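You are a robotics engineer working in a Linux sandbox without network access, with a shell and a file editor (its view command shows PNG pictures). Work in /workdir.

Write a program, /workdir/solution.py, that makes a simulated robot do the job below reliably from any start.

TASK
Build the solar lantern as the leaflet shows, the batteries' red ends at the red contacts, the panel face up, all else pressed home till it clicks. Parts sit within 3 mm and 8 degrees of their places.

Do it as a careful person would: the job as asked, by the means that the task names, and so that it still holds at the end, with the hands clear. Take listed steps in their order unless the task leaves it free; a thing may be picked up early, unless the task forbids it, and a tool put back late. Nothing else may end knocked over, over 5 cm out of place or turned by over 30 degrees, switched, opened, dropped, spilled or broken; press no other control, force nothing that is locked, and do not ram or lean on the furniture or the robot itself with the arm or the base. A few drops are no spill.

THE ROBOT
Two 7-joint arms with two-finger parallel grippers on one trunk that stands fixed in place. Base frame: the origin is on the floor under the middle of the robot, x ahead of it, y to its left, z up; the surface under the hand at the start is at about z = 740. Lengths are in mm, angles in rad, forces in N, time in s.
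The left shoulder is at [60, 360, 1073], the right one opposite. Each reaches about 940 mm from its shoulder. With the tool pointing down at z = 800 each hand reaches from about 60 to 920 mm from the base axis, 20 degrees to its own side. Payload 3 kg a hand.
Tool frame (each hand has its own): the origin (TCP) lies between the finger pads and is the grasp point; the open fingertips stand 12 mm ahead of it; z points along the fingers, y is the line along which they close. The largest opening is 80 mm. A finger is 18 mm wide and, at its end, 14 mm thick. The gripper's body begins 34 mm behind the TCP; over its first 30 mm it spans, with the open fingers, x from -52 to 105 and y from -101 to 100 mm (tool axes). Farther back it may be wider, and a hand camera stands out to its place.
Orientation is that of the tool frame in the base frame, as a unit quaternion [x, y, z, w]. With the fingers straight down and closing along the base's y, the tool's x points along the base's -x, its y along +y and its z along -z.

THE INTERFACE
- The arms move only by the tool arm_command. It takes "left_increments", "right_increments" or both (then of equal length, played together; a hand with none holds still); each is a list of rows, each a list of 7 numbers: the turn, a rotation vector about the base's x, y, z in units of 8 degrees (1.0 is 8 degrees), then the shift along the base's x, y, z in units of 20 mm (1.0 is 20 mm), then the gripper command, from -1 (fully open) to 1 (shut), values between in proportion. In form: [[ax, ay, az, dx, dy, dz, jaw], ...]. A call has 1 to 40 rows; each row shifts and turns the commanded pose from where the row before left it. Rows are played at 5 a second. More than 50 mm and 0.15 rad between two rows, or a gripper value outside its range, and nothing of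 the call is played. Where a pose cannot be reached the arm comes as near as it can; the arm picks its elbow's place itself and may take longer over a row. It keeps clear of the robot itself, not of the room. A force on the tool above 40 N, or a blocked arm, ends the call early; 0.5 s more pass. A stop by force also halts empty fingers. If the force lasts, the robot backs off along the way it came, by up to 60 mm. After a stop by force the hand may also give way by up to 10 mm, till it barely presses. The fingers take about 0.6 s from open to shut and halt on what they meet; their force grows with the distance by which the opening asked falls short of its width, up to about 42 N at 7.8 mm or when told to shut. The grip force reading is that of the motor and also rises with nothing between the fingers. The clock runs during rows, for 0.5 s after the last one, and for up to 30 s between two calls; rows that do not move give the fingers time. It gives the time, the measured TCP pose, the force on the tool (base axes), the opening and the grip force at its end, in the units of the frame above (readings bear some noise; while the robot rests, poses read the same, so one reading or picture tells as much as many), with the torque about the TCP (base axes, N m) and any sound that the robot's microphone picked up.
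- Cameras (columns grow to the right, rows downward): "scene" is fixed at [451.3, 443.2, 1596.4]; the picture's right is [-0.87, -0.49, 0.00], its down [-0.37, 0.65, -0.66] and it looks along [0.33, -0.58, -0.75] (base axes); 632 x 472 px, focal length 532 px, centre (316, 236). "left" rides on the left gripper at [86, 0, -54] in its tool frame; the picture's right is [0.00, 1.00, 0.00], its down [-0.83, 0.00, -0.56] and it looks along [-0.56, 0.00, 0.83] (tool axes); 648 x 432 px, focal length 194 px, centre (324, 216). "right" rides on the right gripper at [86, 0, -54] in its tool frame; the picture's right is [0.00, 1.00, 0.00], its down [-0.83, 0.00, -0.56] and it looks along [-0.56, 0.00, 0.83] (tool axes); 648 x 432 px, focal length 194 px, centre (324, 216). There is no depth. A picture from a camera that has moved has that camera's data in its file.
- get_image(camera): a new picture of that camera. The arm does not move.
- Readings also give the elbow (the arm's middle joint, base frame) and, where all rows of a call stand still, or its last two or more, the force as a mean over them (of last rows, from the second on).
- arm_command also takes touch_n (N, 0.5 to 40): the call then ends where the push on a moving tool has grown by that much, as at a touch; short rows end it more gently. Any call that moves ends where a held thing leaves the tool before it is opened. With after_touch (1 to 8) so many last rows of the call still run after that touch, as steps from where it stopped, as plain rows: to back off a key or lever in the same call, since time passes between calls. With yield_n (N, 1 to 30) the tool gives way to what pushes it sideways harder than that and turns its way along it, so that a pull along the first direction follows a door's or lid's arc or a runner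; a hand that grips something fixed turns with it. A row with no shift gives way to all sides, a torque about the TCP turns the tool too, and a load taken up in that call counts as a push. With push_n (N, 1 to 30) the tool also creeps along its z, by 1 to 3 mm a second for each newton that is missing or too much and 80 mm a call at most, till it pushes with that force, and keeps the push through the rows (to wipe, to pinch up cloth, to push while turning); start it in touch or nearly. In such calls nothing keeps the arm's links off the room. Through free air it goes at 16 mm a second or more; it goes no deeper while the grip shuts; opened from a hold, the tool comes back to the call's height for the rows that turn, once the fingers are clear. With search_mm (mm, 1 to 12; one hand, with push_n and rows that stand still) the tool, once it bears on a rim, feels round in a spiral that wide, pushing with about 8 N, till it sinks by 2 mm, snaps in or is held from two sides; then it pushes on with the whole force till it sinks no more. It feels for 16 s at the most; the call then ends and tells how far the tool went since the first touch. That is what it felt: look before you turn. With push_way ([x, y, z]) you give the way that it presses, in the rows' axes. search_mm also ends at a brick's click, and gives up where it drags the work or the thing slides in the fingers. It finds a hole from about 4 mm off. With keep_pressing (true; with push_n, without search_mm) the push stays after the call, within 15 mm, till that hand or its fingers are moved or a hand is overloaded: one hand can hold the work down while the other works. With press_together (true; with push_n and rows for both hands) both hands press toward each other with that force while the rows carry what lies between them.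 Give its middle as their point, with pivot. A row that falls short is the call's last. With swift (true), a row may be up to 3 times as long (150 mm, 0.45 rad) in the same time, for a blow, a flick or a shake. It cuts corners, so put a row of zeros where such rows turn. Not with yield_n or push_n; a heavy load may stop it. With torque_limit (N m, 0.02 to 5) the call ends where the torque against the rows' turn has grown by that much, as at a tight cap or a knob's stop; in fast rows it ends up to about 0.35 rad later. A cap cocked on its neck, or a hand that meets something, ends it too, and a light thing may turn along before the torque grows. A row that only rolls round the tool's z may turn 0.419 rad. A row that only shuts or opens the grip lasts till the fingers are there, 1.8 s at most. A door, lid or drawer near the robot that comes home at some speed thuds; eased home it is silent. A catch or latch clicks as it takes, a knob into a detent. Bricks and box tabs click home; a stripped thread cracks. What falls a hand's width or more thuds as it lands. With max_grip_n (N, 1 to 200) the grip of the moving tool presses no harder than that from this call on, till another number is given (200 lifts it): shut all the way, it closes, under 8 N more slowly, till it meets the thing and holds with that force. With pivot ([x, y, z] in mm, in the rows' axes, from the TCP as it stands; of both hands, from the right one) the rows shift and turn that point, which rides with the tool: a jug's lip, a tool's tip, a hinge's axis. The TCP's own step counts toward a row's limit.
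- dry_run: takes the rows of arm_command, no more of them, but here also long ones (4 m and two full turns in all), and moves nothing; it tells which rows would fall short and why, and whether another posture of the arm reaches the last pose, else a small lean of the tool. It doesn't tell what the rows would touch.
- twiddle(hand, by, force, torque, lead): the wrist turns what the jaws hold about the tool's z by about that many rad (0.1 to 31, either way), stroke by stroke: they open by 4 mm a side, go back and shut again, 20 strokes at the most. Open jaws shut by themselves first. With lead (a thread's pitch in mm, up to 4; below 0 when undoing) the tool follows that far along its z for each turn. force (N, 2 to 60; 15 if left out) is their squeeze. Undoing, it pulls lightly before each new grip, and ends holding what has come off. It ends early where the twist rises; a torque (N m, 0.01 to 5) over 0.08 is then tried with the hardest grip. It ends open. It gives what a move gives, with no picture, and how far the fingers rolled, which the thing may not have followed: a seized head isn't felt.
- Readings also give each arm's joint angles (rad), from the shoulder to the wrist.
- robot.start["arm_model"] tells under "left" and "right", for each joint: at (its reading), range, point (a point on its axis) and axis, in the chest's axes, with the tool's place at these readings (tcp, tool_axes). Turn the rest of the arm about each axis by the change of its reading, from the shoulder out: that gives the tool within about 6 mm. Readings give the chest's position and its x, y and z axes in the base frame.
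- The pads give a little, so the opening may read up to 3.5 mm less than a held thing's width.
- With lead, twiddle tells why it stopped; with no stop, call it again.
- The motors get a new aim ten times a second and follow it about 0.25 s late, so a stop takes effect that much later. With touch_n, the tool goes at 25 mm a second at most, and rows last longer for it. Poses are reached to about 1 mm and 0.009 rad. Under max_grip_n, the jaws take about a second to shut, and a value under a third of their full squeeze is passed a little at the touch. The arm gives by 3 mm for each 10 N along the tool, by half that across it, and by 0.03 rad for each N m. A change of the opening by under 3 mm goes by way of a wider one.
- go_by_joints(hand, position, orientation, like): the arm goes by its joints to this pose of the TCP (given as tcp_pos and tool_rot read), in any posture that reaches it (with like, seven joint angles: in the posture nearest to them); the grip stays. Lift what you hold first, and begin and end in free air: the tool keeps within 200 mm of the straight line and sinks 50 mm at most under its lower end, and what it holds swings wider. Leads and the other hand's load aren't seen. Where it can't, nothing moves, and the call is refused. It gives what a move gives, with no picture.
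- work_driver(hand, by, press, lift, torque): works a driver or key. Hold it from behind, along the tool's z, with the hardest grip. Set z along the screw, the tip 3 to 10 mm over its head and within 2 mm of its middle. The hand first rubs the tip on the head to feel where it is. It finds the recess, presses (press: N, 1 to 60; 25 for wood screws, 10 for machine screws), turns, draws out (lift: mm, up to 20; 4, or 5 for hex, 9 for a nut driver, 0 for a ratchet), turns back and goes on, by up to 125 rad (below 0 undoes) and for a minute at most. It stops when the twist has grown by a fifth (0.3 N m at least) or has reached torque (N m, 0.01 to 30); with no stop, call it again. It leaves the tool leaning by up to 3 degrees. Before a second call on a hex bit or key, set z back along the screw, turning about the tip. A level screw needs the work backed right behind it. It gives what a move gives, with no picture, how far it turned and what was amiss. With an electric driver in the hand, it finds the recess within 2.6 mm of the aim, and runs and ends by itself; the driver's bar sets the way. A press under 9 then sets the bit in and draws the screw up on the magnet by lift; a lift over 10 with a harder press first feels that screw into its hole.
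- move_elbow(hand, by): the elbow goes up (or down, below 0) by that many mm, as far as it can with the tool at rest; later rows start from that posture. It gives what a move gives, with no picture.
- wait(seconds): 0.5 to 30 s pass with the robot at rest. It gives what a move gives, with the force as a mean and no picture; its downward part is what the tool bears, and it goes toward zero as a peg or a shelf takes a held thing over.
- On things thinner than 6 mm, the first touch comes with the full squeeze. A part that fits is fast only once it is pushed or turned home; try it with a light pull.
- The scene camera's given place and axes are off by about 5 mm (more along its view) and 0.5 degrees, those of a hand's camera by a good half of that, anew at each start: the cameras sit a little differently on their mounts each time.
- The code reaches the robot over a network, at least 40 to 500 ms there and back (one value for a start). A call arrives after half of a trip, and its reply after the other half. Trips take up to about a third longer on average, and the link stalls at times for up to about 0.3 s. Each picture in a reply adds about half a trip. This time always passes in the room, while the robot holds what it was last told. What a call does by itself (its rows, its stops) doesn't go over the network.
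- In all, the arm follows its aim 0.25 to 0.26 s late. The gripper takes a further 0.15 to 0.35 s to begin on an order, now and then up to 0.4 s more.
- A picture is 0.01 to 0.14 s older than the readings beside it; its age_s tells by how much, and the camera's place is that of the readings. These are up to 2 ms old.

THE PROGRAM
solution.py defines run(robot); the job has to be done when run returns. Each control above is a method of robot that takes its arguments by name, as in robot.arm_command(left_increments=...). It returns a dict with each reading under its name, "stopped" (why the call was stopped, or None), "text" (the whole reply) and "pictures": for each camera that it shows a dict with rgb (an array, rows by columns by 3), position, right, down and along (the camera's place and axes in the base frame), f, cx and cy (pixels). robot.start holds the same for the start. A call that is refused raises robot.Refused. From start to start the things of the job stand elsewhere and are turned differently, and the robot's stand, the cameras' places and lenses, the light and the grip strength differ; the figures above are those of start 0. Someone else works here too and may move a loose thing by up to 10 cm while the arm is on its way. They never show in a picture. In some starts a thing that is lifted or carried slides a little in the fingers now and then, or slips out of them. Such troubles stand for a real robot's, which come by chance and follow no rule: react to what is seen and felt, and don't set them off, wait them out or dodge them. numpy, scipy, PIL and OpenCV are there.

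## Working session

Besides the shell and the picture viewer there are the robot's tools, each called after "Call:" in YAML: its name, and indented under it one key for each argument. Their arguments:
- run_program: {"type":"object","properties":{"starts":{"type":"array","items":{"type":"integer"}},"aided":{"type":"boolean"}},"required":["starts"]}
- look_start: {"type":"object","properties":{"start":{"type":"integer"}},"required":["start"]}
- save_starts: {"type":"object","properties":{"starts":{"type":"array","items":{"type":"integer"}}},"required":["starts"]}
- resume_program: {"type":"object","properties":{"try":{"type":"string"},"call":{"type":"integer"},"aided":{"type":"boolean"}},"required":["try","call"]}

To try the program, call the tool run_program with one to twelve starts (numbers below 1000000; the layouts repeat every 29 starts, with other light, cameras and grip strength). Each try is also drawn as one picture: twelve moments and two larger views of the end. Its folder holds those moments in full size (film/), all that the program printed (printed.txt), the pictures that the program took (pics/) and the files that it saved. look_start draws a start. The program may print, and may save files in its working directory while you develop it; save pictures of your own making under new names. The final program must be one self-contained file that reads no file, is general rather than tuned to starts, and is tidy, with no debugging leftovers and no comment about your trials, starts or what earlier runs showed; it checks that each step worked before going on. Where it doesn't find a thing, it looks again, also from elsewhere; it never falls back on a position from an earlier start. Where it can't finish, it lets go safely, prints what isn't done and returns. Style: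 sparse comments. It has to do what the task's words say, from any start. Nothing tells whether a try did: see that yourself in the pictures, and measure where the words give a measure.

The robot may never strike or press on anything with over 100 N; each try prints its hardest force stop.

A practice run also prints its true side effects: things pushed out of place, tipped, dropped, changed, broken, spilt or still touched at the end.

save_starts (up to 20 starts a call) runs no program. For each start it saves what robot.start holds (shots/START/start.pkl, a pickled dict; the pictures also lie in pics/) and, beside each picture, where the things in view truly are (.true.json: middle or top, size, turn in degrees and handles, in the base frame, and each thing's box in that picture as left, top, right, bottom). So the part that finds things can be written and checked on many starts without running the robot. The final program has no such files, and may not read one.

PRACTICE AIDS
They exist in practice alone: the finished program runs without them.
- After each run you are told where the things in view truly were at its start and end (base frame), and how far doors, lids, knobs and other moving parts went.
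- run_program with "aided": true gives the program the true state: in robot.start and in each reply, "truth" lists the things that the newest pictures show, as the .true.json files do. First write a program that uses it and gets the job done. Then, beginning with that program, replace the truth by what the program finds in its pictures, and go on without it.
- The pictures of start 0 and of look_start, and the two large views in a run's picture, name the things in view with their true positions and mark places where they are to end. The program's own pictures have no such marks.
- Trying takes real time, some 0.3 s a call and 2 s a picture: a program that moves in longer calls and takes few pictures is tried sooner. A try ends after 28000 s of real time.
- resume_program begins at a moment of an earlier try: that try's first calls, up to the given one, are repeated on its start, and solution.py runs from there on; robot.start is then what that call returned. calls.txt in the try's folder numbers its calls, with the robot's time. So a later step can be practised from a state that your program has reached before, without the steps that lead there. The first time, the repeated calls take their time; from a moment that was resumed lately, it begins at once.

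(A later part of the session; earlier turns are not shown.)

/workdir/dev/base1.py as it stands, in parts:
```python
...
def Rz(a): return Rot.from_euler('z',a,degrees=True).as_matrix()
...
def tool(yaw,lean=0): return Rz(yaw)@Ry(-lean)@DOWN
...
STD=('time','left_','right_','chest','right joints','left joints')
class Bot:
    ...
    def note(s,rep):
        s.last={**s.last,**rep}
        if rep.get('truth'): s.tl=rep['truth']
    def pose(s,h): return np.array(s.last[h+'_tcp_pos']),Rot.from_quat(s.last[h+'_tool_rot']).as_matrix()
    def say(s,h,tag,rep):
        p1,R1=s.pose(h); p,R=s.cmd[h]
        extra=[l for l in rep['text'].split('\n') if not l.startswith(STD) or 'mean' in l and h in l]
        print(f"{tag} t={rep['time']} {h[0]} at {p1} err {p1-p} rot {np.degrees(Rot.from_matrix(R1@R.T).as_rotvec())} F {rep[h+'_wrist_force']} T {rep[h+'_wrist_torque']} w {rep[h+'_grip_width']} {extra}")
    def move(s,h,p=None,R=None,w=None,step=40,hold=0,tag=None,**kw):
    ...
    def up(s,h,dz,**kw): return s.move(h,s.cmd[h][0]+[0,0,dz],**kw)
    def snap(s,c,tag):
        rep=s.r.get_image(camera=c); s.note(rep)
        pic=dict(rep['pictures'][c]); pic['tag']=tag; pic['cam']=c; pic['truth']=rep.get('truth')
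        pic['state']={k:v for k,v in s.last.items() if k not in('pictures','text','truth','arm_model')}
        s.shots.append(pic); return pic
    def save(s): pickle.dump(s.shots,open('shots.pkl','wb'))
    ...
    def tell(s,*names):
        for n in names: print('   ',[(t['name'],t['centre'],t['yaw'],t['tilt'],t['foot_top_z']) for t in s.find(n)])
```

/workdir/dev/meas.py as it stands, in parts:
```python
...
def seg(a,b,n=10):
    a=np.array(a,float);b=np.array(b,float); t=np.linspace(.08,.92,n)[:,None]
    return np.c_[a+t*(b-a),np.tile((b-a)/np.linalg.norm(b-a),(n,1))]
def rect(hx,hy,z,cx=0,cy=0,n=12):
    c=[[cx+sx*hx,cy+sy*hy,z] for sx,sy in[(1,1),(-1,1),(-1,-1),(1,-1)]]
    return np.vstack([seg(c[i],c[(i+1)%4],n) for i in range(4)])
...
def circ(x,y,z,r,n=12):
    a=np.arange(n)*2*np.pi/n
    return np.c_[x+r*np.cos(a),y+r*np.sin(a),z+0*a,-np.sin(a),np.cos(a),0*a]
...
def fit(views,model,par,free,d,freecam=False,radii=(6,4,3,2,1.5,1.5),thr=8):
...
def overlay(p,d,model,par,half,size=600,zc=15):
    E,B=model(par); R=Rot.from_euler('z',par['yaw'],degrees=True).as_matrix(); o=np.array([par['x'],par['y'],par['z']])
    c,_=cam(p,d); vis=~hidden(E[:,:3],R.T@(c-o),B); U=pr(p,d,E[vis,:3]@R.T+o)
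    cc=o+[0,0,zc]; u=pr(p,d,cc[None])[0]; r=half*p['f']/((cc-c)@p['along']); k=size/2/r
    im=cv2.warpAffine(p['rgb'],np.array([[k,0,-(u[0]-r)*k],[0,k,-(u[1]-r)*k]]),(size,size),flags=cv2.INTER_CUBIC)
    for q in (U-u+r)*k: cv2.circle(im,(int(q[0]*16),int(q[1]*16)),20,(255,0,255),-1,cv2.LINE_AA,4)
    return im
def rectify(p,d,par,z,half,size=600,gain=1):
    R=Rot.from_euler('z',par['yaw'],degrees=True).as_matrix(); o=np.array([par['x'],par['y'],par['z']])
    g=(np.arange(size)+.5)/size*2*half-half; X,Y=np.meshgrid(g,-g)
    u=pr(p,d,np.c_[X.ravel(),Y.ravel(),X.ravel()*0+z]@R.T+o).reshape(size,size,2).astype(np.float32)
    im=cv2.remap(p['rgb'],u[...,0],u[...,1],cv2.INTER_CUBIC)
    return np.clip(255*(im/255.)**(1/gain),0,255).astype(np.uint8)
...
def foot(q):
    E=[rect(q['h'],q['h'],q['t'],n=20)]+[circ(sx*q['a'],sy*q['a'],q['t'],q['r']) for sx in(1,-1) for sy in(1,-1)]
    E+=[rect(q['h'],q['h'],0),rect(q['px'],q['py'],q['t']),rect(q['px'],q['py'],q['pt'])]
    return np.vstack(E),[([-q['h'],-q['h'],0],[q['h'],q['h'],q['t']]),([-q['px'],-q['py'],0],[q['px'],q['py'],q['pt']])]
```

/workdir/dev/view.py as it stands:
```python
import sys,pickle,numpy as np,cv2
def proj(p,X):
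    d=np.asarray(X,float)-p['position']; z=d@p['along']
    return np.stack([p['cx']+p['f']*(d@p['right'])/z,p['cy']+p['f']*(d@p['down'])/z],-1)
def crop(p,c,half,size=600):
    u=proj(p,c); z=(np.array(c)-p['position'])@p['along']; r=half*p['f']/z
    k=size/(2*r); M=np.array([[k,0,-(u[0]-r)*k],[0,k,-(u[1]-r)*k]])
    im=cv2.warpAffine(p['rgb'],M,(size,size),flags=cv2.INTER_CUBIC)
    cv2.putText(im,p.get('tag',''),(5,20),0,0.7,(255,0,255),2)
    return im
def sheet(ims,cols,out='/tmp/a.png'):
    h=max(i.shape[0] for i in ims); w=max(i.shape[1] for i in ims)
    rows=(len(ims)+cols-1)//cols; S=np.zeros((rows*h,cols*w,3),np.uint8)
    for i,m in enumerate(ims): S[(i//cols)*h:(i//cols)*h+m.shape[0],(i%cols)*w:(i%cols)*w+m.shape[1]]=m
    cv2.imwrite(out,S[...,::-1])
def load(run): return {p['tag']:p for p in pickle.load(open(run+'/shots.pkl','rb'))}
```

Call:
resume_program:
  try: "005_start18"
  call: 11
  aided: true

```text
start 18: the program ran to its end; ended at 41 s after 16 calls; force stops 0; side effects: none; picture: runs/006_start18/film.png
truly, at the start (base frame, mm): lantern foot middle [708.0, -76.0, 756.0], turned -64.0 degrees; lantern solar panel middle [601.0, 92.0, 756.0], turned -106.0 degrees; red-ended battery middle [630.0, 192.0, 753.0], turned -16.0 degrees; red-ended battery middle [617.0, 148.0, 753.0], turned -16.0 degrees; lamp unit middle [768.0, 118.0, 774.0], turned -110.0 degrees; opal shade middle [859.0, 226.0, 776.0], turned -81.0 degrees; corner post middle [845.0, -213.0, 804.0], turned -91.0 degrees; corner post middle [844.0, -253.0, 804.0], turned -91.0 degrees; corner post middle [844.0, -293.0, 804.0], turned -91.0 degrees; corner post middle [843.0, -333.0, 804.0], turned -91.0 degrees; lantern roof middle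 [704.0, -282.0, 754.0], turned -115.0 degrees; panel frame middle [707.0, -428.0, 748.0], turned -114.0 degrees; parts rest middle [613.0, 134.0, 747.0], turned -106.0 degrees; post holder middle [844.0, -273.0, 752.0], turned -91.0 degrees
truly, at the end (base frame, mm): lantern foot middle [709.0, -76.0, 756.0], turned -64.0 degrees; lantern solar panel middle [601.0, 92.0, 756.0], turned -106.0 degrees; red-ended battery middle [723.0, -70.0, 767.0], turned -64.0 degrees; red-ended battery middle [617.0, 149.0, 753.0], turned -16.0 degrees; lamp unit middle [768.0, 118.0, 774.0], turned -110.0 degrees; opal shade middle [859.0, 226.0, 776.0], turned -81.0 degrees; corner post middle [845.0, -213.0, 804.0], turned -91.0 degrees; corner post middle [844.0, -253.0, 804.0], turned -91.0 degrees; corner post middle [844.0, -293.0, 804.0], turned -91.0 degrees; corner post middle [843.0, -333.0, 804.0], turned -91.0 degrees; lantern roof middle [704.0, -282.0, 754.0], turned -115.0 degrees; panel frame middle [707.0, -428.0, 748.0], turned -114.0 degrees; parts rest middle [613.0, 134.0, 747.0], turned -106.0 degrees; post holder middle [844.0, -273.0, 752.0], turned -91.0 degrees; leaflet middle [1054.0, -53.0, 873.0], turned -73.0 degrees
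rr [0. 0. 2.] rot [-0.   0.2 -0.2] F [-2.3, 1.5, 2.9] T [0.02, 0.01, -0.04] w 12.9 ['left_mean force: [-2.03, 1.3, 3.35]']
press t=22.5 l at [722.2 -69.1 779.6] err [0.1 0.  3. ] rot [-0.   0.2 -0.2] F [-2.1, 1.0, 3.9] T [0.03, -0.03, 0.02] w 12.9 ['left_mean force: [-1.92, 1.23, 3.79]']
press t=23.9 l at [722.2 -69.2 779.3] err [ 0.1 -0.1  3.7] rot [-0.   0.2 -0.2] F [-3.2, 1.7, 5.1] T [0.0, 0.0, -0.02] w 12.9 ['left_mean force: [-2.99, 2.16, 5.16]']
press t=25.3 l at [722.5 -69.1 778.7] err [0.4 0.  4.1] rot [-0.   0.2 -0.2] F [-3.4, 3.1, 6.0] T [-0.02, 0.02, 0.01] w 12.9 ['left_mean force: [-4.12, 2.74, 5.95]']
press t=26.7 l at [722.4 -69.2 776.8] err [ 0.3 -0.1  3.2] rot [-0.   0.2 -0.2] F [-3.5, 1.8, 5.8] T [0.03, 0.0, 0.04] w 12.9 ['left_mean force: [-3.97, 2.15, 5.44]']
press t=28.1 l at [722.5 -69.3 775.5] err [ 0.4 -0.2  2.9] rot [-0.   0.2 -0.2] F [-4.1, 2.1, 5.7] T [0.0, 0.02, -0.05] w 12.9 ['left_mean force: [-3.44, 2.13, 5.42]', 'heard: snap']
press t=29.5 l at [722.6 -69.2 774.6] err [ 0.5 -0.1  3. ] rot [-0.   0.2 -0.2] F [-2.9, 3.0, 6.0] T [0.01, -0.01, -0.06] w 12.9 ['left_mean force: [-3.53, 2.22, 5.91]']
press t=30.8 l at [722.6 -69.3 774.6] err [ 0.5 -0.2  4. ] rot [-0.   0.2 -0.2] F [-3.9, 2.5, 6.3] T [0.01, 0.01, -0.01] w 12.9 ['left_mean force: [-3.7, 2.16, 5.86]']
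press t=32.2 l at [722.6 -69.2 774.6] err [ 0.5 -0.1  5. ] rot [-0.1  0.1 -0.2] F [-0.7, 1.7, 5.7] T [0.03, 0.0, -0.02] w 12.9 ['left_mean force: [-0.78, 1.36, 6.17]']
press t=33.6 l at [722.6 -69.3 774.6] err [ 0.5 -0.2  6. ] rot [-0.1  0.1 -0.2] F [-2.1, 1.3, 8.8] T [0.03, 0.04, -0.03] w 12.9 ['left_mean force: [-1.79, 1.27, 8.36]']
press t=35.0 l at [722.7 -69.3 774.6] err [ 0.6 -0.2  7. ] rot [-0.1  0.1 -0.2] F [-1.7, 1.3, 7.6] T [0.06, 0.01, -0.03] w 12.9 ['left_mean force: [-1.6, 1.33, 8.07]']
back t=36.4 l at [722.7 -69.3 774.6] err [ 0.6 -0.2  4. ] rot [-0.1  0.2 -0.2] F [-3.4, 2.2, 6.2] T [0.01, 0.01, -0.03] w 12.9 ['left_mean force: [-4.0, 2.71, 5.94]']
open t=38.9 l at [722.7 -69.3 774.5] err [ 0.6 -0.2  3.9] rot [-0.1  0.2 -0.2] F [0.3, -0.4, 0.3] T [-0.02, 0.0, 0.01] w 22.5 ['left_mean force: [-0.06, -0.01, 0.22]']
up t=40.5 l at [722.3 -67.7 810.5] err [ 0.2  1.4 -0.1] rot [-0.1  0.3 -0.1] F [0.4, -0.6, 0.6] T [-0.02, -0.02, 0.02] w 18.9 []
    [('red-ended battery', [723.0, -70.0, 767.0], -64.0, 2, [760.0, 774.0]), ('red-ended battery', [617.0, 149.0, 753.0], -16.0, 1, [746.0, 760.0])]
    [('lantern foot', [709.0, -76.0, 756.0], -64.0, 0, [740.0, 773.0])]
```

```bash
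cd /workdir; cat > dev/ex3.py <<'E'
def run(robot):
    b=Bot(robot)
    try: go(b)
    finally: b.save()
def go(b):
    F=np.array([708.3,-76,0.]); fy=-64.3
    at=lambda x,y,z:F+Rz(fy)@[x,y,z]
    L,R='left','right'
    def press(h,z,n=15,rows=12,**kw):
        p=b.cmd[h][0].copy(); p[2]=z
        b.move(h,p,step=2,touch_n=3,tag=' touch')
        rep=b.move(h,hold=rows-1,push_n=n,push_way=[0,0,-1],tag=' push',**kw)
        return rep
    b.move(R,[550,-380,1000],tool(0))
    for k,(B,s) in enumerate([([630,192],1),([617,148],-1)]):
        b.move(L,B+[830],tool(-16),w=32); b.move(L,B+[760.5],step=15,hold=1)
        b.move(L,w=0,max_grip_n=25); b.up(L,70,step=15)
        b.move(L,at(0,16*s,830),tool(fy)); b.move(L,at(0,16*s,790),step=10,hold=1)
        rep=press(L,768,12); print([k for k in rep if not k.startswith(STD)],rep.get('heard'))
        b.move(L,w=19); b.up(L,90,step=10); b.snap(L,f'bat{k}in'); b.tell('red-ended battery')
    b.move(L,[768,118,870],tool(-20),w=50); b.move(L,[768,118,797],step=15,hold=1)
    b.move(L,w=0,max_grip_n=200,tag='lamp'); b.up(L,60,step=15,hold=3); b.snap(L,'lampheld')
    b.move(L,at(0,0,860),tool(fy+90)); b.move(L,at(0,0,840),step=10,hold=1); b.snap(L,'lampover')
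    press(L,808); b.move(L,w=50); b.up(L,70); b.snap(L,'lampin'); b.tell('lamp unit','lantern foot')
    b.move(L,[859,226,880],tool(9,10),w=80); b.move(L,[859,226,797],step=15,hold=1)
    b.move(L,w=0,tag='shade'); b.up(L,100,step=15,hold=3); b.snap(L,'shadeheld')
    b.move(L,at(0,0,900),tool(fy,10)); b.move(L,at(0,0,860),step=10,hold=1); b.snap(L,'shadeover')
    press(L,835); b.move(L,w=80); b.up(L,90); b.snap(L,'shadein'); b.tell('opal shade','lantern foot')
    b.move(L,[600,250,1000],tool(0))
    for k,(P,c,y) in enumerate([([845,-213],(-42,42),fy+135),([844.3,-253],(42,42),fy+45),([843.7,-293],(-42,-42),fy+45),([843,-333],(42,-42),fy+135)]):
        b.move(R,P+[920],tool(0,5),w=24); b.move(R,P+[851],step=15,hold=1)
        b.move(R,w=0,tag='post'); b.up(R,50,step=10,hold=3); b.snap(R,f'post{k}held')
        b.move(R,at(*c,900),tool(y,5)); b.move(R,at(*c,872),step=10,hold=1); b.snap(R,f'post{k}over')
        press(R,845,20,search_mm=4); b.move(R,w=16); b.up(R,70); b.snap(R,f'post{k}in'); b.tell('lantern foot')
    b.tell('corner post')
    b.move(R,[704,-282,930],tool(-25),w=70); b.move(R,[704,-282,766.5],step=15,hold=1)
    b.move(R,w=0,tag='roof'); b.up(R,160,step=15,hold=3); b.snap(R,'roofheld')
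    b.move(R,at(0,0,920),tool(fy+90)); b.move(R,at(0,0,895),step=10,hold=1); b.snap(R,'roofover')
    press(R,865,25); b.move(R,w=70); b.up(R,60); b.snap(R,'roofin'); b.tell('lantern roof','lantern foot')
    b.move(R,[601,92,930],tool(-16),w=65); b.move(R,[601,92,762],step=15,hold=1)
    b.move(R,w=0,max_grip_n=15,tag='panel'); b.up(R,160,step=15,hold=3); b.snap(R,'panelheld')
    b.move(R,at(0,0,920),tool(fy+90)); b.move(R,at(0,0,892),step=10,hold=1); b.snap(R,'panelover')
    press(R,870,8); b.move(R,w=60); b.up(R,60); b.snap(R,'panelin'); b.tell('lantern solar panel')
    b.move(R,[707,-428,940],tool(-24),w=80); b.move(R,[707,-428,756],step=15,hold=1)
    b.move(R,w=0,max_grip_n=200,tag='frame'); b.up(R,170,step=15,hold=3); b.snap(R,'frameheld')
    b.move(R,at(0,0,920),tool(fy+90)); b.move(R,at(0,0,900),step=10,hold=1); b.snap(R,'frameover')
    press(R,870,20); b.move(R,w=80); b.up(R,60); b.snap(R,'framein'); b.tell('panel frame','lantern solar panel','lantern roof','lantern foot')
E
sed -i "s/extra=\[l for l in/extra=[l.replace('the force on the tool changed by as much as was asked; the commanded pose now lies on the row\\\\'s line, as far along as the tool got','touch') for l in/" dev/base1.py
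cat dev/base1.py dev/ex3.py > solution.py; python3 -c "import solution"
```

```text
(no output)
```

Call:
run_program:
  starts: [18]
  aided: true

```text
start 18: the program ran to its end; ended at 329 s after 141 calls; force stops 4, the hardest at 43 N; side effects: none; picture: runs/007_start18/film.png
truly, at the start (base frame, mm): lantern foot middle [708.0, -76.0, 756.0], turned -64.0 degrees; lantern solar panel middle [601.0, 92.0, 756.0], turned -106.0 degrees; red-ended battery middle [630.0, 192.0, 753.0], turned -16.0 degrees; red-ended battery middle [617.0, 148.0, 753.0], turned -16.0 degrees; lamp unit middle [768.0, 118.0, 774.0], turned -110.0 degrees; opal shade middle [859.0, 226.0, 776.0], turned -81.0 degrees; corner post middle [845.0, -213.0, 804.0], turned -91.0 degrees; corner post middle [844.0, -253.0, 804.0], turned -91.0 degrees; corner post middle [844.0, -293.0, 804.0], turned -91.0 degrees; corner post middle [843.0, -333.0, 804.0], turned -91.0 degrees; lantern roof middle [704.0, -282.0, 754.0], turned -115.0 degrees; panel frame middle [707.0, -428.0, 748.0], turned -114.0 degrees; parts rest middle [613.0, 134.0, 747.0], turned -106.0 degrees; post holder middle [844.0, -273.0, 752.0], turned -91.0 degrees
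truly, at the end (base frame, mm): lantern foot middle [716.0, -82.0, 756.0], turned -56.0 degrees; lantern solar panel middle [601.0, 93.0, 756.0], turned -106.0 degrees; red-ended battery middle [617.0, 150.0, 753.0], turned -16.0 degrees; lamp unit middle [716.0, -82.0, 790.0], turned -56.0 degrees; opal shade middle [837.0, 165.0, 776.0], turned -81.0 degrees; corner post middle [727.0, -23.0, 803.0], turned -16.0 degrees; corner post middle [766.0, -96.0, 815.0], turned -94.0 degrees; corner post middle [694.0, -19.0, 757.0], turned -110.0 degrees; corner post middle [690.0, -132.0, 815.0], turned -4.0 degrees; lantern roof middle [705.0, -282.0, 754.0], turned -115.0 degrees; panel frame middle [711.0, -74.0, 795.0], turned -64.0 degrees; parts rest middle [613.0, 135.0, 747.0], turned -106.0 degrees; post holder middle [844.0, -273.0, 752.0], turned -91.0 degrees; leaflet middle [1054.0, -53.0, 873.0], turned -73.0 degrees
, -0.49, 8.45]', 'stops so far: 3, the hardest at 43 N', 'stopped in row 1 (right hand): the force on the tool passed its limit at 40 N (the readings are from after the stop); the commanded pose is now the measured one']
 touch t=269.7 r at [708.2 -76.3 864.5] err [-0.1 -0.3 -0.5] rot [ 0.2 -0.2 -0.3] F [0.0, -0.4, -0.4] T [0.01, -0.01, 0.03] w 0.2 ['stops so far: 3, the hardest at 43 N']
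 push t=273.0 r at [708.1 -76.3 836.1] err [ -0.2  -0.3 -28.9] rot [-0.1 -0.5 -0.3] F [-11.3, -5.5, 24.2] T [-0.18, 0.09, -0.01] w 0.2 ['right_mean force: [-6.01, -2.71, 13.97]', 'stops so far: 3, the hardest at 43 N']
    [('lantern roof', [705.0, -282.0, 754.0], -115.0, 0, [740.0, 767.0])]
    [('lantern foot', [716.0, -82.0, 756.0], -56.0, 0, [740.0, 773.0])]
panel t=283.8 r at [600.9  92.3 758.2] err [-0.1  0.3 -3.8] rot [ 0.   0.  -0.3] F [-0.8, 0.3, 1.3] T [0.03, -0.02, -0.03] w 61.2 ['right_mean force: [-6.71, -4.91, 21.01]', 'stops so far: 4, the hardest at 43 N', 'stopped in row 1 (right hand): the force on the tool passed its limit at 40 N (the readings are from after the stop); the commanded pose is now the measured one']
 touch t=294.9 r at [708.4 -76.9 869.4] err [ 0.1 -0.9 -0.6] rot [ 0.1  0.  -0.5] F [-1.2, 0.0, -0.2] T [0.01, 0.0, 0.04] w 0.0 ['stops so far: 4, the hardest at 43 N']
 push t=298.1 r at [708.3 -76.2 836.3] err [  0.   -0.2 -33.7] rot [ 0.  -0.1 -0.5] F [-3.0, -1.0, 8.0] T [-0.04, -0.01, 0.04] w 0.0 ['right_mean force: [-0.49, -0.3, 1.82]', 'stops so far: 4, the hardest at 43 N']
    [('lantern solar panel', [601.0, 93.0, 756.0], -106.0, 0, [755.0, 758.0])]
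frame t=309.8 r at [ 708.6 -429.1  752.9] err [ 1.6 -1.1 -3.1] rot [-0.1  0.  -0.4] F [0.6, -0.3, 0.5] T [0.01, -0.01, -0.03] w 57.6 ['right_mean force: [0.13, 0.21, 0.12]', 'stops so far: 4, the hardest at 43 N']
 touch t=322.2 r at [709.3 -76.  865.1] err [ 1.   0.  -4.9] rot [-0.   0.1 -0.3] F [-0.1, -0.7, -0.6] T [0.01, 0.01, 0.01] w 57.6 ['stops so far: 4, the hardest at 43 N']
 push t=325.4 r at [710.5 -75.9 803.4] err [  2.2   0.1 -66.6] rot [-0.5 -0.5 -0.5] F [-4.7, -3.8, 16.2] T [-0.27, -0.08, -0.09] w 57.6 ['right_mean force: [-0.74, -0.48, 2.77]', 'stops so far: 4, the hardest at 43 N']
    [('panel frame', [711.0, -74.0, 795.0], -64.0, 10, [781.0, 809.0])]
    [('lantern solar panel', [601.0, 93.0, 756.0], -106.0, 0, [755.0, 758.0])]
    [('lantern roof', [705.0, -282.0, 754.0], -115.0, 0, [740.0, 767.0])]
    [('lantern foot', [716.0, -82.0, 756.0], -56.0, 0, [740.0, 773.0])]
```

```bash
cd /workdir; head -42 runs/007_start18/printed.txt | sed "s/, 'stops so far[^']*'//; s/ T \[[^]]*\]//; s/the force on the tool//; s/(the readings.*//; s/_mean force//" | cut -c1-260
```

```text
 touch t=15.7 l at [722.2 -68.4 779.7] err [-0.5  0.7 11.7] rot [-0.1  0.1  0.2] F [-1.2, 0.1, -0.8] w 12.9 ['stopped in row 7 (left hand): touch']
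 push t=18.9 l at [722.6 -68.9 774.1] err [ 0.4 -0.5 -5.6] rot [-0.2 -0.1  0.1] F [-8.8, 5.6, 11.4] w 12.9 ['left: [-7.27, 4.57, 9.83]', 'heard: snap']
['stopped', 'text', 'heard', 'truth', 'pictures'] snap
    [('red-ended battery', [723.0, -69.0, 767.0], -64.0, 5, [759.0, 775.0]), ('red-ended battery', [617.0, 149.0, 753.0], -16.0, 1, [746.0, 760.0])]
None t=30.9 l at [617.2 148.1 758.4] err [ 0.2  0.1 -2.1] rot [-0.  -0.2 -0.2] F [0.2, 0.9, 1.0] w 19.7 ['left: [-3.29, 1.69, 9.8]', 'stopped in row 1 (left hand):  passed its limit at 40 N 
 touch t=39.8 l at [694.8 -83.1 772.2] err [ 0.9 -0.2  4.2] rot [-0.1 -0.2 -0.2] F [0.1, 0.0, 1.0] w 0.0 ['stops so far: 1, the hardest at 40 N', 'stopped in row 11 (left hand): touch']
 push t=42.9 l at [694.9 -83.2 772.2] err [ 0.1 -0.1  0. ] rot [-0.1 -0.2 -0.2] F [-5.6, 3.4, 12.0] w 0.0 ['left: [-5.45, 3.61, 11.46]']
['stopped', 'text', 'truth', 'pictures'] None
    [('red-ended battery', [723.0, -69.0, 767.0], -64.0, 6, [759.0, 775.0]), ('red-ended battery', [617.0, 149.0, 753.0], -16.0, 1, [746.0, 760.0])]
lamp t=53.5 l at [766.7 117.7 792.4] err [-1.3 -0.3 -4.6] rot [-0.3 -0.3 -0.2] F [-0.3, -0.6, 0.6] w 17.2 ['left: [-0.12, 0.31, -0.26]']
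 touch t=64.2 l at [708.8 -76.2 810.6] err [ 0.5 -0.2  2.6] rot [ 0.1 -0.1 -0. ] F [-0.3, -0.4, -0.1] w 17.2 ['stops so far: 1, the hardest at 40 N', 'stopped in row 14 (left hand): touch']
 push t=67.5 l at [708.9 -76.3 808.6] err [ 0.1 -0.1 -2. ] rot [ 0.1 -0.3 -0. ] F [-3.7, 3.8, 12.3] w 17.2 ['left: [-7.42, 4.77, 13.42]', 'heard: snap']
    [('lamp unit', [710.0, -76.0, 790.0], -65.0, 0, [756.0, 824.0])]
    [('lantern foot', [710.0, -76.0, 756.0], -64.0, 0, [740.0, 773.0])]
None t=76.7 l at [868.7 226.2 819.9] err [ 9.7  0.2 22.9] rot [-2.8 -2.3 -0. ] F [-0.2, 0.3, -0.9] w 80.1 ['stops so far: 2, the hardest at 43 N', 'stopped in row 7 (left hand):  passed its limit at 43 N 
shade t=79.4 l at [868.4 229.5 820.6] err [-0.3  3.3  0.7] rot [-2.2 -2.4  0. ] F [0.0, -0.3, 0.1] w 0.3 ['left: [-0.22, 0.04, -0.09]']
 touch t=91.1 l at [709.7 -71.7 837.7] err [1.4 4.3 2.7] rot [-3.1  1.3  0.1] F [-0.1, 0.1, 1.3] w 0.3 ['stops so far: 2, the hardest at 43 N']
 push t=94.5 l at [710.  -71.9 837.5] err [1.7 4.1 2.5] rot [-3.   1.2  0.1] F [-5.4, 4.3, 14.2] w 0.3 ['left: [-6.07, 3.65, 14.05]']
    [('opal shade', [837.0, 165.0, 776.0], -81.0, 0, [740.0, 812.0])]
    [('lantern foot', [710.0, -76.0, 756.0], -64.0, 0, [740.0, 773.0])]
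post t=108.0 r at [ 845.9 -212.4  851.3] err [0.9 0.6 0.3] rot [ 0.1 -0.   0.1] F [-0.3, 1.0, -0.8] w 7.3 ['right: [-0.14, -0.12, 0.02]']
 touch t=118.9 r at [728.5 -20.  850.5] err [ 0.6 -0.1  5.5] rot [0.1 0.  0.2] F [0.6, 2.1, -1.3] w 7.3 ['heard: snap', 'stopped in row 12 (right hand): touch']
 push t=136.3 r at [729.  -20.4 849.4] err [ 0.5 -0.4 -1.1] rot [ 0.2 -0.1 -0.8] F [-1.2, -2.1, 7.5] w 7.3 ['right: [-0.6, -0.29, 7.69]', 'the right tool went since the first touch: [-0.1, -0.6, -0.7]']
    [('lantern foot', [716.0, -82.0, 756.0], -56.0, 0, [740.0, 773.0])]
post t=146.0 r at [ 841.3 -253.3  848.2] err [-3.  -0.3 -2.8] rot [ 0.1 -0.   0. ] F [1.2, 0.0, 1.0] w 7.3 ['right: [-0.12, 0.04, -0.09]']
 touch t=154.9 r at [762.9 -95.5 859.1] err [-1.5  0.1 14.1] rot [0.  0.1 0.3] F [-0.3, 0.4, 0.6] w 7.3 ['stops so far: 2, the hardest at 43 N', 'stopped in row 6 (right hand): touch']
 push t=172.3 r at [764.1 -94.7 857.5] err [ 1.2  0.8 -1.6] rot [ 0.1 -0.   0.1] F [-1.1, -0.2, 7.2] w 7.3 ['right: [-0.17, -0.31, 7.7]', 'the right tool went since the first touch: [0.6, 0.0, -1.3]']
    [('lantern foot', [716.0, -82.0, 756.0], -56.0, 0, [740.0, 773.0])]
post t=181.1 r at [ 843.2 -293.4  846.8] err [-0.5 -0.4 -4.2] rot [0.1 0.1 0.1] F [0.2, 0.7, -0.6] w 7.1 ['right: [-0.02, 0.1, 0.27]']
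 touch t=192.2 r at [651.5 -57.1 842. ] err [-0.7 -0.7 -3. ] rot [ 0.  -0.  -0.1] F [-0.8, -0.8, 0.4] w 7.1 ['stops so far: 2, the hardest at 43 N', 'stopped in row 14 (right hand): touch']
 push t=209.6 r at [652.4 -56.7 840.9] err [ 0.9  0.4 -1.1] rot [ 0.2 -0.3  0.2] F [-1.7, -0.5, 8.7] w 7.1 ['right: [-0.19, -0.3, 7.62]', 'the right tool went since the first touch: [0.3, -0.1, -1.2]']
    [('lantern foot', [716.0, -82.0, 756.0], -56.0, 0, [740.0, 773.0])]
post t=218.9 r at [ 841.9 -333.1  845.8] err [-1.1 -0.1 -5.2] rot [ 0.2 -0.2 -0.1] F [-0.4, -0.5, -0.9] w 7.0 ['right: [-0.11, 0.14, -0.13]']
 touch t=228.8 r at [ 688.6 -131.9  857. ] err [-0.1  0.2 12. ] rot [-0.  -0.2 -0. ] F [0.1, 0.4, 0.0] w 7.0 ['stops so far: 2, the hardest at 43 N', 'stopped in row 7 (right hand): touch']
 push t=246.2 r at [ 688.6 -132.2  855.1] err [ 0.  -0.3 -1.9] rot [ 0.2 -0.3  0.1] F [-0.5, 0.5, 6.1] w 7.3 ['right: [-0.2, -0.01, 7.73]', 'the right tool went since the first touch: [0.0, -0.4, -1.2]']
    [('lantern foot', [716.0, -82.0, 756.0], -56.0, 0, [740.0, 773.0])]
    [('corner post', [727.0, -23.0, 803.0], -16.0, 0, [744.0, 863.0]), ('corner post', [766.0, -96.0, 815.0], -94.0, 0, [756.0, 875.0]), ('corner post', [693.0, -19.0, 757.0], -110.0, 77, [739.0, 774.0]), ('corner post', [689.0, -132.0, 815.0], -4.0, 0, [756.0
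roof t=257.5 r at [ 705.  -282.4  765.1] err [ 1.  -0.4 -1.4] rot [-0.  -0.1 -0.2] F [0.0, 0.2, 1.5] w 67.0 ['right: [-1.29, -0.49, 8.45]', 'stopped in row 1 (right hand):  passed its limit at 40 N 
 touch t=269.7 r at [708.2 -76.3 864.5] err [-0.1 -0.3 -0.5] rot [ 0.2 -0.2 -0.3] F [0.0, -0.4, -0.4] w 0.2 ['stops so far: 3, the hardest at 43 N']
 push t=273.0 r at [708.1 -76.3 836.1] err [ -0.2  -0.3 -28.9] rot [-0.1 -0.5 -0.3] F [-11.3, -5.5, 24.2] w 0.2 ['right: [-6.01, -2.71, 13.97]']
    [('lantern roof', [705.0, -282.0, 754.0], -115.0, 0, [740.0, 767.0])]
    [('lantern foot', [716.0, -82.0, 756.0], -56.0, 0, [740.0, 773.0])]
```

```bash
cd /workdir; cat > dev/ex4.py <<'E'
def run(robot):
    b=Bot(robot); L='left'; log=[]
    def sync(p,R):
        rep=robot.go_by_joints(hand=L,position=[float(x) for x in p],orientation=[float(x) for x in Rot.from_matrix(R).as_quat()],like=b.last['left_joint angles']); b.note(rep); b.cmd[L]=(np.array(p,float),R); b.say(L,'sync',rep)
    b.move(L,[600,380,900],tool(0),w=0,max_grip_n=30)
    for x,lean in[(620,0),(810,0),(870,20)]:
        sync([x,380,775],tool(0,lean))
        b.move(L,[x,380,745],step=2,touch_n=3,tag='touch')
        p0=b.cmd[L][0].copy(); p0[:2]=x,380; b.cmd[L]=(p0,b.cmd[L][1])
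        for d in [(0,0,-1),(0,0,-2),(0,0,-3),(0,0,-4),(-1,0,-4),(-2,0,-4),(-3,0,-4),(-4,0,-4),(-4,0,-6),(-4,1,-6),(-4,2,-6),(-4,0,-6),(-5,0,-6),(-5,0,-6)]:
            rep=b.move(L,p0+d,hold=3); print('  ',d,b.pose(L)[0]-p0,rep['left_mean force'])
            log.append((x,lean,d,b.pose(L)[0]-p0,rep['left_mean force'],rep['left_joint angles']))
        b.move(L,p0+[0,0,20],tag='up')
    pickle.dump(log,open('log.pkl','wb'))
    for kw in [dict(push_n=15,yield_n=2),dict(yield_n=2,touch_n=15)]:
        sync([800,380,775],tool(0,0))
        b.move(L,[800,380,745],step=2,touch_n=3,tag='touch')
        try:
            if 'push_n' in kw: b.move(L,hold=14,tag=str(kw),**kw)
            else: b.up(L,-8,step=.7,tag=str(kw),**kw)
            b.move(L,hold=3,tag='after')
        except robot.Refused as e: print('refused',e)
        b.up(L,20,tag='up',hold=3)
E
cat dev/base1.py dev/ex4.py > solution.py
```

```text
(no output)
```

Call:
run_program:
  starts: [3]

```text
start 3: the program ran to its end; ended at 119 s after 62 calls; force stops 1, the hardest at 40 N; side effects: none; picture: runs/008_start3/film.png
truly, at the start (base frame, mm): lantern foot middle [712.0, -67.0, 756.0], turned -97.0 degrees; lantern solar panel middle [633.0, 64.0, 756.0], turned -95.0 degrees; red-ended battery middle [642.0, 168.0, 753.0], turned -5.0 degrees; red-ended battery middle [638.0, 123.0, 753.0], turned -5.0 degrees; lamp unit middle [826.0, -57.0, 774.0], turned -79.0 degrees; opal shade middle [775.0, 173.0, 776.0], turned -111.0 degrees; corner post middle [837.0, -276.0, 804.0], turned -116.0 degrees; corner post middle [819.0, -312.0, 804.0], turned -116.0 degrees; corner post middle [801.0, -348.0, 804.0], turned -116.0 degrees; corner post middle [783.0, -384.0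, 804.0], turned -116.0 degrees; lantern roof middle [676.0, -293.0, 754.0], turned -84.0 degrees; panel frame middle [585.0, -400.0, 748.0], turned -87.0 degrees; parts rest middle [637.0, 108.0, 747.0], turned -95.0 degrees; brake disc middle [230.0, -930.0, 748.0], turned 180.0 degrees; blue parts tray middle [225.0, -985.0, 745.0], turned 180.0 degrees; small solder spool middle [298.0, -1030.0, 760.0], turned 180.0 degrees
truly, at the end (base frame, mm): lantern foot middle [712.0, -67.0, 756.0], turned -97.0 degrees; lantern solar panel middle [633.0, 64.0, 756.0], turned -95.0 degrees; red-ended battery middle [642.0, 168.0, 753.0], turned -5.0 degrees; red-ended battery middle [638.0, 123.0, 753.0], turned -5.0 degrees; lamp unit middle [826.0, -57.0, 774.0], turned -79.0 degrees; opal shade middle [775.0, 173.0, 776.0], turned -111.0 degrees; corner post middle [837.0, -276.0, 804.0], turned -116.0 degrees; corner post middle [819.0, -312.0, 804.0], turned -116.0 degrees; corner post middle [801.0, -348.0, 804.0], turned -116.0 degrees; corner post middle [783.0, -384.0, 804.0], turned -116.0 degrees; lantern roof middle [676.0, -293.0, 754.0], turned -84.0 degrees; panel frame middle [585.0, -400.0, 748.0], turned -87.0 degrees; parts rest middle [637.0, 108.0, 747.0], turned -95.0 degrees; brake disc middle [230.0, -930.0, 748.0], turned 180.0 degrees; blue parts tray middle [225.0, -985.0, 745.0], turned 180.0 degrees; small solder spool middle [298.0, -1030.0, 760.0], turned 180.0 degrees
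-4) [-0.4 -0.2 -0.1] [4.89, -0.13, 6.92]
   (-4, 0, -6) [-0.4 -0.2 -0.1] [4.01, -0.3, 8.55]
   (-4, 1, -6) [-0.4 -0.2 -0.1] [6.37, -0.97, 9.68]
   (-4, 2, -6) [-0.4 -0.2 -0.1] [6.27, -1.5, 9.54]
   (-4, 0, -6) [-0.4 -0.2 -0.1] [5.08, 1.01, 9.8]
   (-5, 0, -6) [-1.7 -0.3  0. ] [6.85, 0.32, 9.23]
   (-5, 0, -6) [-1.7 -0.3  0. ] [6.48, -0.38, 9.03]
up t=94.6 l at [870.  378.2 775.2] err [ 0.  -1.8  0.5] rot [ 0.1 -0.   0.2] F [-0.7, -0.3, -0.2] T [0.0, -0.01, 0.0] w 0.0 ['stops so far: 1, the hardest at 40 N']
sync t=96.2 l at [800.3 379.7 775.4] err [ 0.3 -0.3  0.4] rot [-0.1 -0.1  0. ] F [0.3, 1.0, 0.7] T [0.02, 0.02, 0.02] w 0.0 ['stops so far: 1, the hardest at 40 N']
touch t=99.8 l at [800.3 379.7 752.3] err [ 0.3 -0.3  7.3] rot [0.  0.1 0. ] F [-0.2, -0.4, -0.3] T [-0.01, 0.01, -0.01] w 0.0 ['stops so far: 1, the hardest at 40 N', 'stopped in row 14 (left hand): touch']
{'push_n': 15, 'yield_n': 2} t=103.8 l at [800.3 379.6 752.3] err [ 0.  -0.1  0. ] rot [0.  0.  0.1] F [0.7, -0.5, 13.2] T [0.06, 0.02, 0.0] w 0.0 ['left_mean force: [-1.29, 0.39, 13.86]', 'stops so far: 1, the hardest at 40 N']
after t=105.5 l at [800.3 379.6 752.3] err [0. 0. 0.] rot [0.  0.  0.1] F [1.5, 0.8, 14.1] T [0.05, 0.01, 0.02] w 0.0 ['left_mean force: [1.23, 0.17, 14.35]', 'stops so far: 1, the hardest at 40 N']
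up t=107.2 l at [797.8 380.4 762.5] err [-2.5  0.8 -9.8] rot [-0.2  0.5  0. ] F [0.5, 0.0, 0.5] T [0.0, 0.0, 0.02] w 0.0 ['left_mean force: [-0.33, 0.02, 0.23]', 'stops so far: 1, the hardest at 40 N']
sync t=108.3 l at [799.8 379.7 774.9] err [-0.2 -0.3 -0.1] rot [ 0.  -0.1  0. ] F [0.2, -0.6, 0.4] T [-0.01, 0.03, -0.02] w 0.0 ['stops so far: 1, the hardest at 40 N']
touch t=112.0 l at [800.2 379.9 752.3] err [ 0.2 -0.1  7.3] rot [ 0.  -0.1  0. ] F [0.2, -0.5, -0.7] T [0.03, 0.02, -0.03] w 0.0 ['stops so far: 1, the hardest at 40 N', 'stopped in row 14 (left hand): touch']
{'yield_n': 2, 'touch_n': 15} t=115.3 l at [801.1 379.3 752.2] err [ 0.9 -0.6  7.9] rot [ 0.  -0.3  0. ] F [-4.0, 0.8, 13.1] T [0.01, 0.14, 0.01] w 0.0 ['stops so far: 1, the hardest at 40 N']
after t=117.0 l at [801.1 379.3 752.2] err [ 0.9 -0.6  7.9] rot [ 0.  -0.3  0. ] F [-3.4, 1.2, 13.6] T [0.0, 0.15, 0.04] w 0.0 ['left_mean force: [-3.26, 0.82, 13.24]', 'stops so far: 1, the hardest at 40 N']
up t=118.7 l at [800.1 378.4 762.1] err [-0.1 -1.5 -2.2] rot [0.  0.2 0. ] F [0.1, -0.1, 0.6] T [-0.03, 0.0, 0.01] w 0.0 ['left_mean force: [-0.04, -0.08, 0.04]', 'stops so far: 1, the hardest at 40 N']
```

```bash
cd /workdir; head -50 runs/008_start3/printed.txt | sed "s/, 'stops so far[^']*'//; s/ T \[[^]]*\]//; s/the force on the tool//; s/(the readings.*//; s/_mean force//" | cut -c1-200
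```

```text
sync t=4.2 l at [620.2 380.3 775.5] err [0.2 0.3 0.5] rot [ 0.1  0.1 -0.1] F [0.3, 0.4, 0.3] w 0.0 []
touch t=7.8 l at [619.6 379.9 752.2] err [-0.4 -0.1  7.2] rot [ 0.1  0.  -0.1] F [0.1, -0.1, 0.3] w 0.0 ['stopped in row 13 (left hand): touch']
   (0, 0, -1) [-0.4 -0.2  0. ] [-0.73, -0.1, 2.24]
   (0, 0, -2) [-0.4 -0.2  0. ] [-1.42, -0.19, 4.99]
   (0, 0, -3) [-0.4 -0.2  0. ] [-2.72, -0.33, 7.19]
   (0, 0, -4) [-0.4 -0.1  0. ] [-3.75, 0.24, 9.47]
   (-1, 0, -4) [-0.4 -0.1  0. ] [-1.2, -1.2, 8.53]
   (-2, 0, -4) [-0.4 -0.1  0. ] [2.22, -0.61, 7.22]
   (-3, 0, -4) [-0.4 -0.1  0. ] [2.38, -0.35, 7.65]
   (-4, 0, -4) [-1.5  0.2  0.3] [4.85, -0.67, 6.17]
   (-4, 0, -6) [-1.5  0.2  0.3] [3.65, -0.09, 10.26]
   (-4, 1, -6) [-1.5  0.2  0.2] [2.42, -1.34, 10.85]
   (-4, 2, -6) [-1.5  0.2  0.2] [1.19, -3.24, 11.66]
   (-4, 0, -6) [-1.5  0.2  0.2] [0.27, -0.54, 11.73]
   (-5, 0, -6) [-1.5  0.2  0.3] [3.53, 0.24, 10.34]
   (-5, 0, -6) [-1.5  0.2  0.3] [3.48, -0.09, 10.56]
up t=33.0 l at [619.8 379.2 772.1] err [-0.2 -0.8 -0.1] rot [ 0.1  0.  -0.1] F [-0.6, 0.2, -0.3] w 0.0 []
sync t=35.6 l at [810.3 380.  774.4] err [ 0.3  0.  -0.6] rot [ 0.1  0.1 -0.1] F [-0.5, -0.3, 0.1] w 0.0 []
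touch t=39.3 l at [810.1 379.3 752.1] err [ 0.1 -0.7  7.1] rot [ 0.1  0.  -0.1] F [0.6, -0.1, -0.9] w 0.0 ['stopped in row 14 (left hand): touch']
   (0, 0, -1) [ 0.1 -0.7  0. ] [-0.69, 0.23, 2.4]
   (0, 0, -2) [ 0.1 -0.7  0. ] [-1.63, 0.08, 4.11]
   (0, 0, -3) [ 0.1 -0.7  0. ] [-2.73, 0.15, 6.04]
   (0, 0, -4) [ 0.1 -0.7  0. ] [-3.67, -0.12, 8.01]
   (-1, 0, -4) [ 0.1 -0.7  0. ] [1.86, -1.47, 6.35]
   (-2, 0, -4) [ 0.1 -0.7  0. ] [1.77, -1.67, 6.28]
   (-3, 0, -4) [-1.3 -0.5  0.4] [5.11, -1.02, 5.8]
   (-4, 0, -4) [-2.5 -0.4  0.1] [4.19, -0.93, 5.25]
   (-4, 0, -6) [-2.5 -0.4  0.1] [0.99, -1.62, 8.59]
   (-4, 1, -6) [-2.5 -0.4  0.1] [1.53, -1.51, 8.73]
   (-4, 2, -6) [-2.5 -0.4  0.1] [0.4, -1.37, 10.37]
   (-4, 0, -6) [-2.5 -0.4  0.1] [-0.51, 0.66, 10.58]
   (-5, 0, -6) [-2.6 -0.4  0.1] [2.38, -0.29, 9.71]
   (-5, 0, -6) [-2.6 -0.4  0.1] [2.27, -0.12, 9.74]
up t=64.5 l at [810.8 380.9 772.1] err [0.8 0.9 0. ] rot [ 0.1  0.  -0.1] F [0.1, 0.4, 1.1] w 0.0 []
sync t=66.1 l at [869.9 379.8 774.9] err [-0.1 -0.2 -0.1] rot [0.2 0.1 0.3] F [0.2, -0.1, -0.8] w 0.0 []
touch t=69.3 l at [870.4 379.7 754.7] err [ 0.4 -0.3  9.7] rot [ 0.1 -0.   0.2] F [-0.6, 0.3, 0.4] w 0.0 ['stops so far: 1, the hardest at 40 N', 'stopped in row 12 (left hand):  passed its limit at 4
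   (0, 0, -1) [ 0.6 -0.2 -0.1] [0.0, -0.16, 1.99]
   (0, 0, -2) [ 0.5 -0.2 -0.1] [0.82, 1.37, 3.76]
   (0, 0, -3) [ 0.5 -0.2 -0.1] [-0.07, 1.57, 5.26]
   (0, 0, -4) [ 0.6 -0.3 -0.1] [-5.28, 0.98, 7.91]
   (-1, 0, -4) [ 0.6 -0.3 -0.1] [0.29, -0.3, 6.56]
   (-2, 0, -4) [ 0.5 -0.3 -0.1] [2.32, 0.57, 6.06]
   (-3, 0, -4) [ 0.1 -0.2 -0.1] [4.18, 0.03, 5.71]
   (-4, 0, -4) [-0.4 -0.2 -0.1] [4.89, -0.13, 6.92]
   (-4, 0, -6) [-0.4 -0.2 -0.1] [4.01, -0.3, 8.55]
   (-4, 1, -6) [-0.4 -0.2 -0.1] [6.37, -0.97, 9.68]
   (-4, 2, -6) [-0.4 -0.2 -0.1] [6.27, -1.5, 9.54]
   (-4, 0, -6) [-0.4 -0.2 -0.1] [5.08, 1.01, 9.8]
   (-5, 0, -6) [-1.7 -0.3  0. ] [6.85, 0.32, 9.23]
   (-5, 0, -6) [-1.7 -0.3  0. ] [6.48, -0.38, 9.03]
```

```bash
cd /workdir; cat > /tmp/m3.py <<'E'
import sys; sys.path.insert(0,'dev')
from meas import *
S=load('runs/003_start0')
q0,d=pickle.load(open('/tmp/foot.pkl','rb')); dl=pickle.load(open('/tmp/dl.pkl','rb'))
def rest(q):
    E=[rect(85,40,q['t'],n=20),rect(85,40,0),rect(22,22,q['pt'],45),rect(22,22,q['pt']-3,45)]
    return np.vstack(E),[([-85,-40,0],[85,40,q['t']]),([23,-22,q['pt']-3],[67,22,q['pt']])]
V=[S[f'rest{k}'] for k in range(4)]
q=dict(x=603,y=44,z=740,yaw=-95,t=6,pt=18)
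q,dl2=fit(V,rest,q,['x','y','yaw'],dl,True,radii=(4,3,2))
q,_=fit(V,rest,q,['x','y','yaw','t','pt'],dl2,radii=(3,2,1.5))
ims=[overlay(V[0],dl2,rest,q,100,600),rectify(V[1],dl2,dict(q,x=607,y=81.5),16,45),rectify(V[3],dl2,dict(q,x=599,y=0),18,35)]
def leaf(q):
    a=np.array([q['f'],0.]); b=np.array([q['g'],q['h']])
    E=[seg([-210,a[0],a[1]],[210,a[0],a[1]],30),seg([-210,b[0],b[1]],[210,b[0],b[1]],30)]+[seg([s*210,a[0],a[1]],[s*210,b[0],b[1]],30) for s in(1,-1)]
    return np.vstack(E),[]
q=dict(x=1007,y=36,z=740,yaw=-102,f=-96,g=55,h=265)
V=[S['leaf0'],S['leaf1']]
q,_=fit(V,leaf,q,['f','g'],dl2,radii=(10,8,5,3))
sc=pickle.load(open('shots/0/start.pkl','rb'))['pictures']['scene']
ims+=[overlay(sc,np.zeros(6),leaf,q,300,600,100)]
def hold(q):
    E=[rect(85,25,25,n=20),rect(85,25,0)]
    for x in(-60,-20,20,60): E+=[circ(x,0,q['c'],4),circ(x,0,123,1,4),circ(x,0,25,4.5)]
    return np.vstack(E),[([-85,-25,0],[85,25,25])]
q=dict(x=857.4,y=-332.5,z=740,yaw=-57,c=117)
ims+=[overlay(S['posts'],d,hold,q,80,600,110)]
S7=load('runs/007_start18')
ims+=[cv2.resize(S7['post0over']['rgb'][170:370,224:424],(600,600),interpolation=cv2.INTER_CUBIC)]
sheet(ims,3)
SH=np.array([60,-360,1073.])
for k,sh in[('foot2',SH),('shade2',SH*[1,-1,1])]:
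    s=S[k]['state'];h=S[k]['cam'];z=Rot.from_quat(s[h+'_tool_rot']).as_matrix()[:,2]; v=s[h+'_tcp_pos']-207*z-sh; al=v@z; print(np.hypot(al,np.sqrt(v@v-al*al)-88),s[h+'_joint angles'])
for k,p in S.items():
    r=p['rgb'].reshape(-1,3).astype(float)+1; a=np.log(r[:,0]/r[:,2]); m=(a>.2)&(a<.55)&(r[:,1]>90)&(r[:,1]<r[:,0]); print(k,np.median(r[m],0),np.median(p['rgb'][385:400,250:400].reshape(-1,3),0),end=' | ')
E
python3 /tmp/m3.py
```

```text
med 0.382 n 611 {'x': '603.41±0.06', 'y': '44.74±0.06', 'yaw': '-95.11±0.06'} [-0.32  0.23 -1.08 -0.08  0.61  0.42] [0.16 0.1  0.05 0.06 0.08 0.08]
med 0.36 n 592 {'x': '603.40±0.03', 'y': '44.79±0.03', 'yaw': '-95.11±0.04', 't': '5.96±0.04', 'pt': '18.05±0.04'} [-0.32  0.23 -1.08 -0.08  0.61  0.42] []
med 0.629 n 156 {'f': '-91.46±0.09', 'g': '66.60±0.24'} [-0.32  0.23 -1.08 -0.08  0.61  0.42] []
719.8611341760715 [0.342, 1.396, 0.096, 0.463, -0.096, 1.447, 0.014]
719.8711971065003 [0.169, 1.332, 0.072, 0.449, -0.082, 1.562, -0.038]
foot0 [180. 158. 128.] [202. 192. 184.] | foot1 [194. 171. 139.] [215. 204. 194.] | foot2 [190. 167. 136.] [224.  214.  206.5] | foot3 [174. 154. 123.] [185. 174. 159.] | foot4 [171. 150. 122.] [157. 149. 142.] | foot5 [182. 160. 129.] [210. 200. 190.] | foot6 [170. 150. 122.] [199. 189. 178.] | roof0 [208. 183. 149.] [203. 196. 191.] | roof1 [213. 188. 154.] [249. 241. 240.] | roof2 [178. 157. 126.] [155. 150. 141.] | frame0 [188. 166. 135.] [170. 163. 159.] | frame1 [210. 185. 151.] [242. 235. 234.] | frame2 [156. 137. 109.] [137. 130. 121.] | posts [181. 159. 129.] [188. 181. 173.] | rest0 [160. 150. 125.] [128.  132.  133.5] | rest1 [160. 150. 125.] [133. 136. 137.] | rest2 [149. 140. 116.] [121. 124. 125.] | rest3 [139. 129. 106.] [118. 117. 111.] | lamp0 [160. 150. 125.] [141. 143. 141.] | lamp1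 [169. 158. 130.] [144. 141. 129.] | lamp2 [167. 156. 130.] [169. 173. 175.] | shade0 [176. 165. 137.] [156. 157. 153.] | shade1 [148. 139. 114.] [134. 131. 118.] | shade2 [151. 141. 117.] [138. 141. 140.] | leaf0 [155. 144. 118.] [127. 126. 114.] | leaf1 [164. 153. 126.] [136. 133. 121.] | 
```

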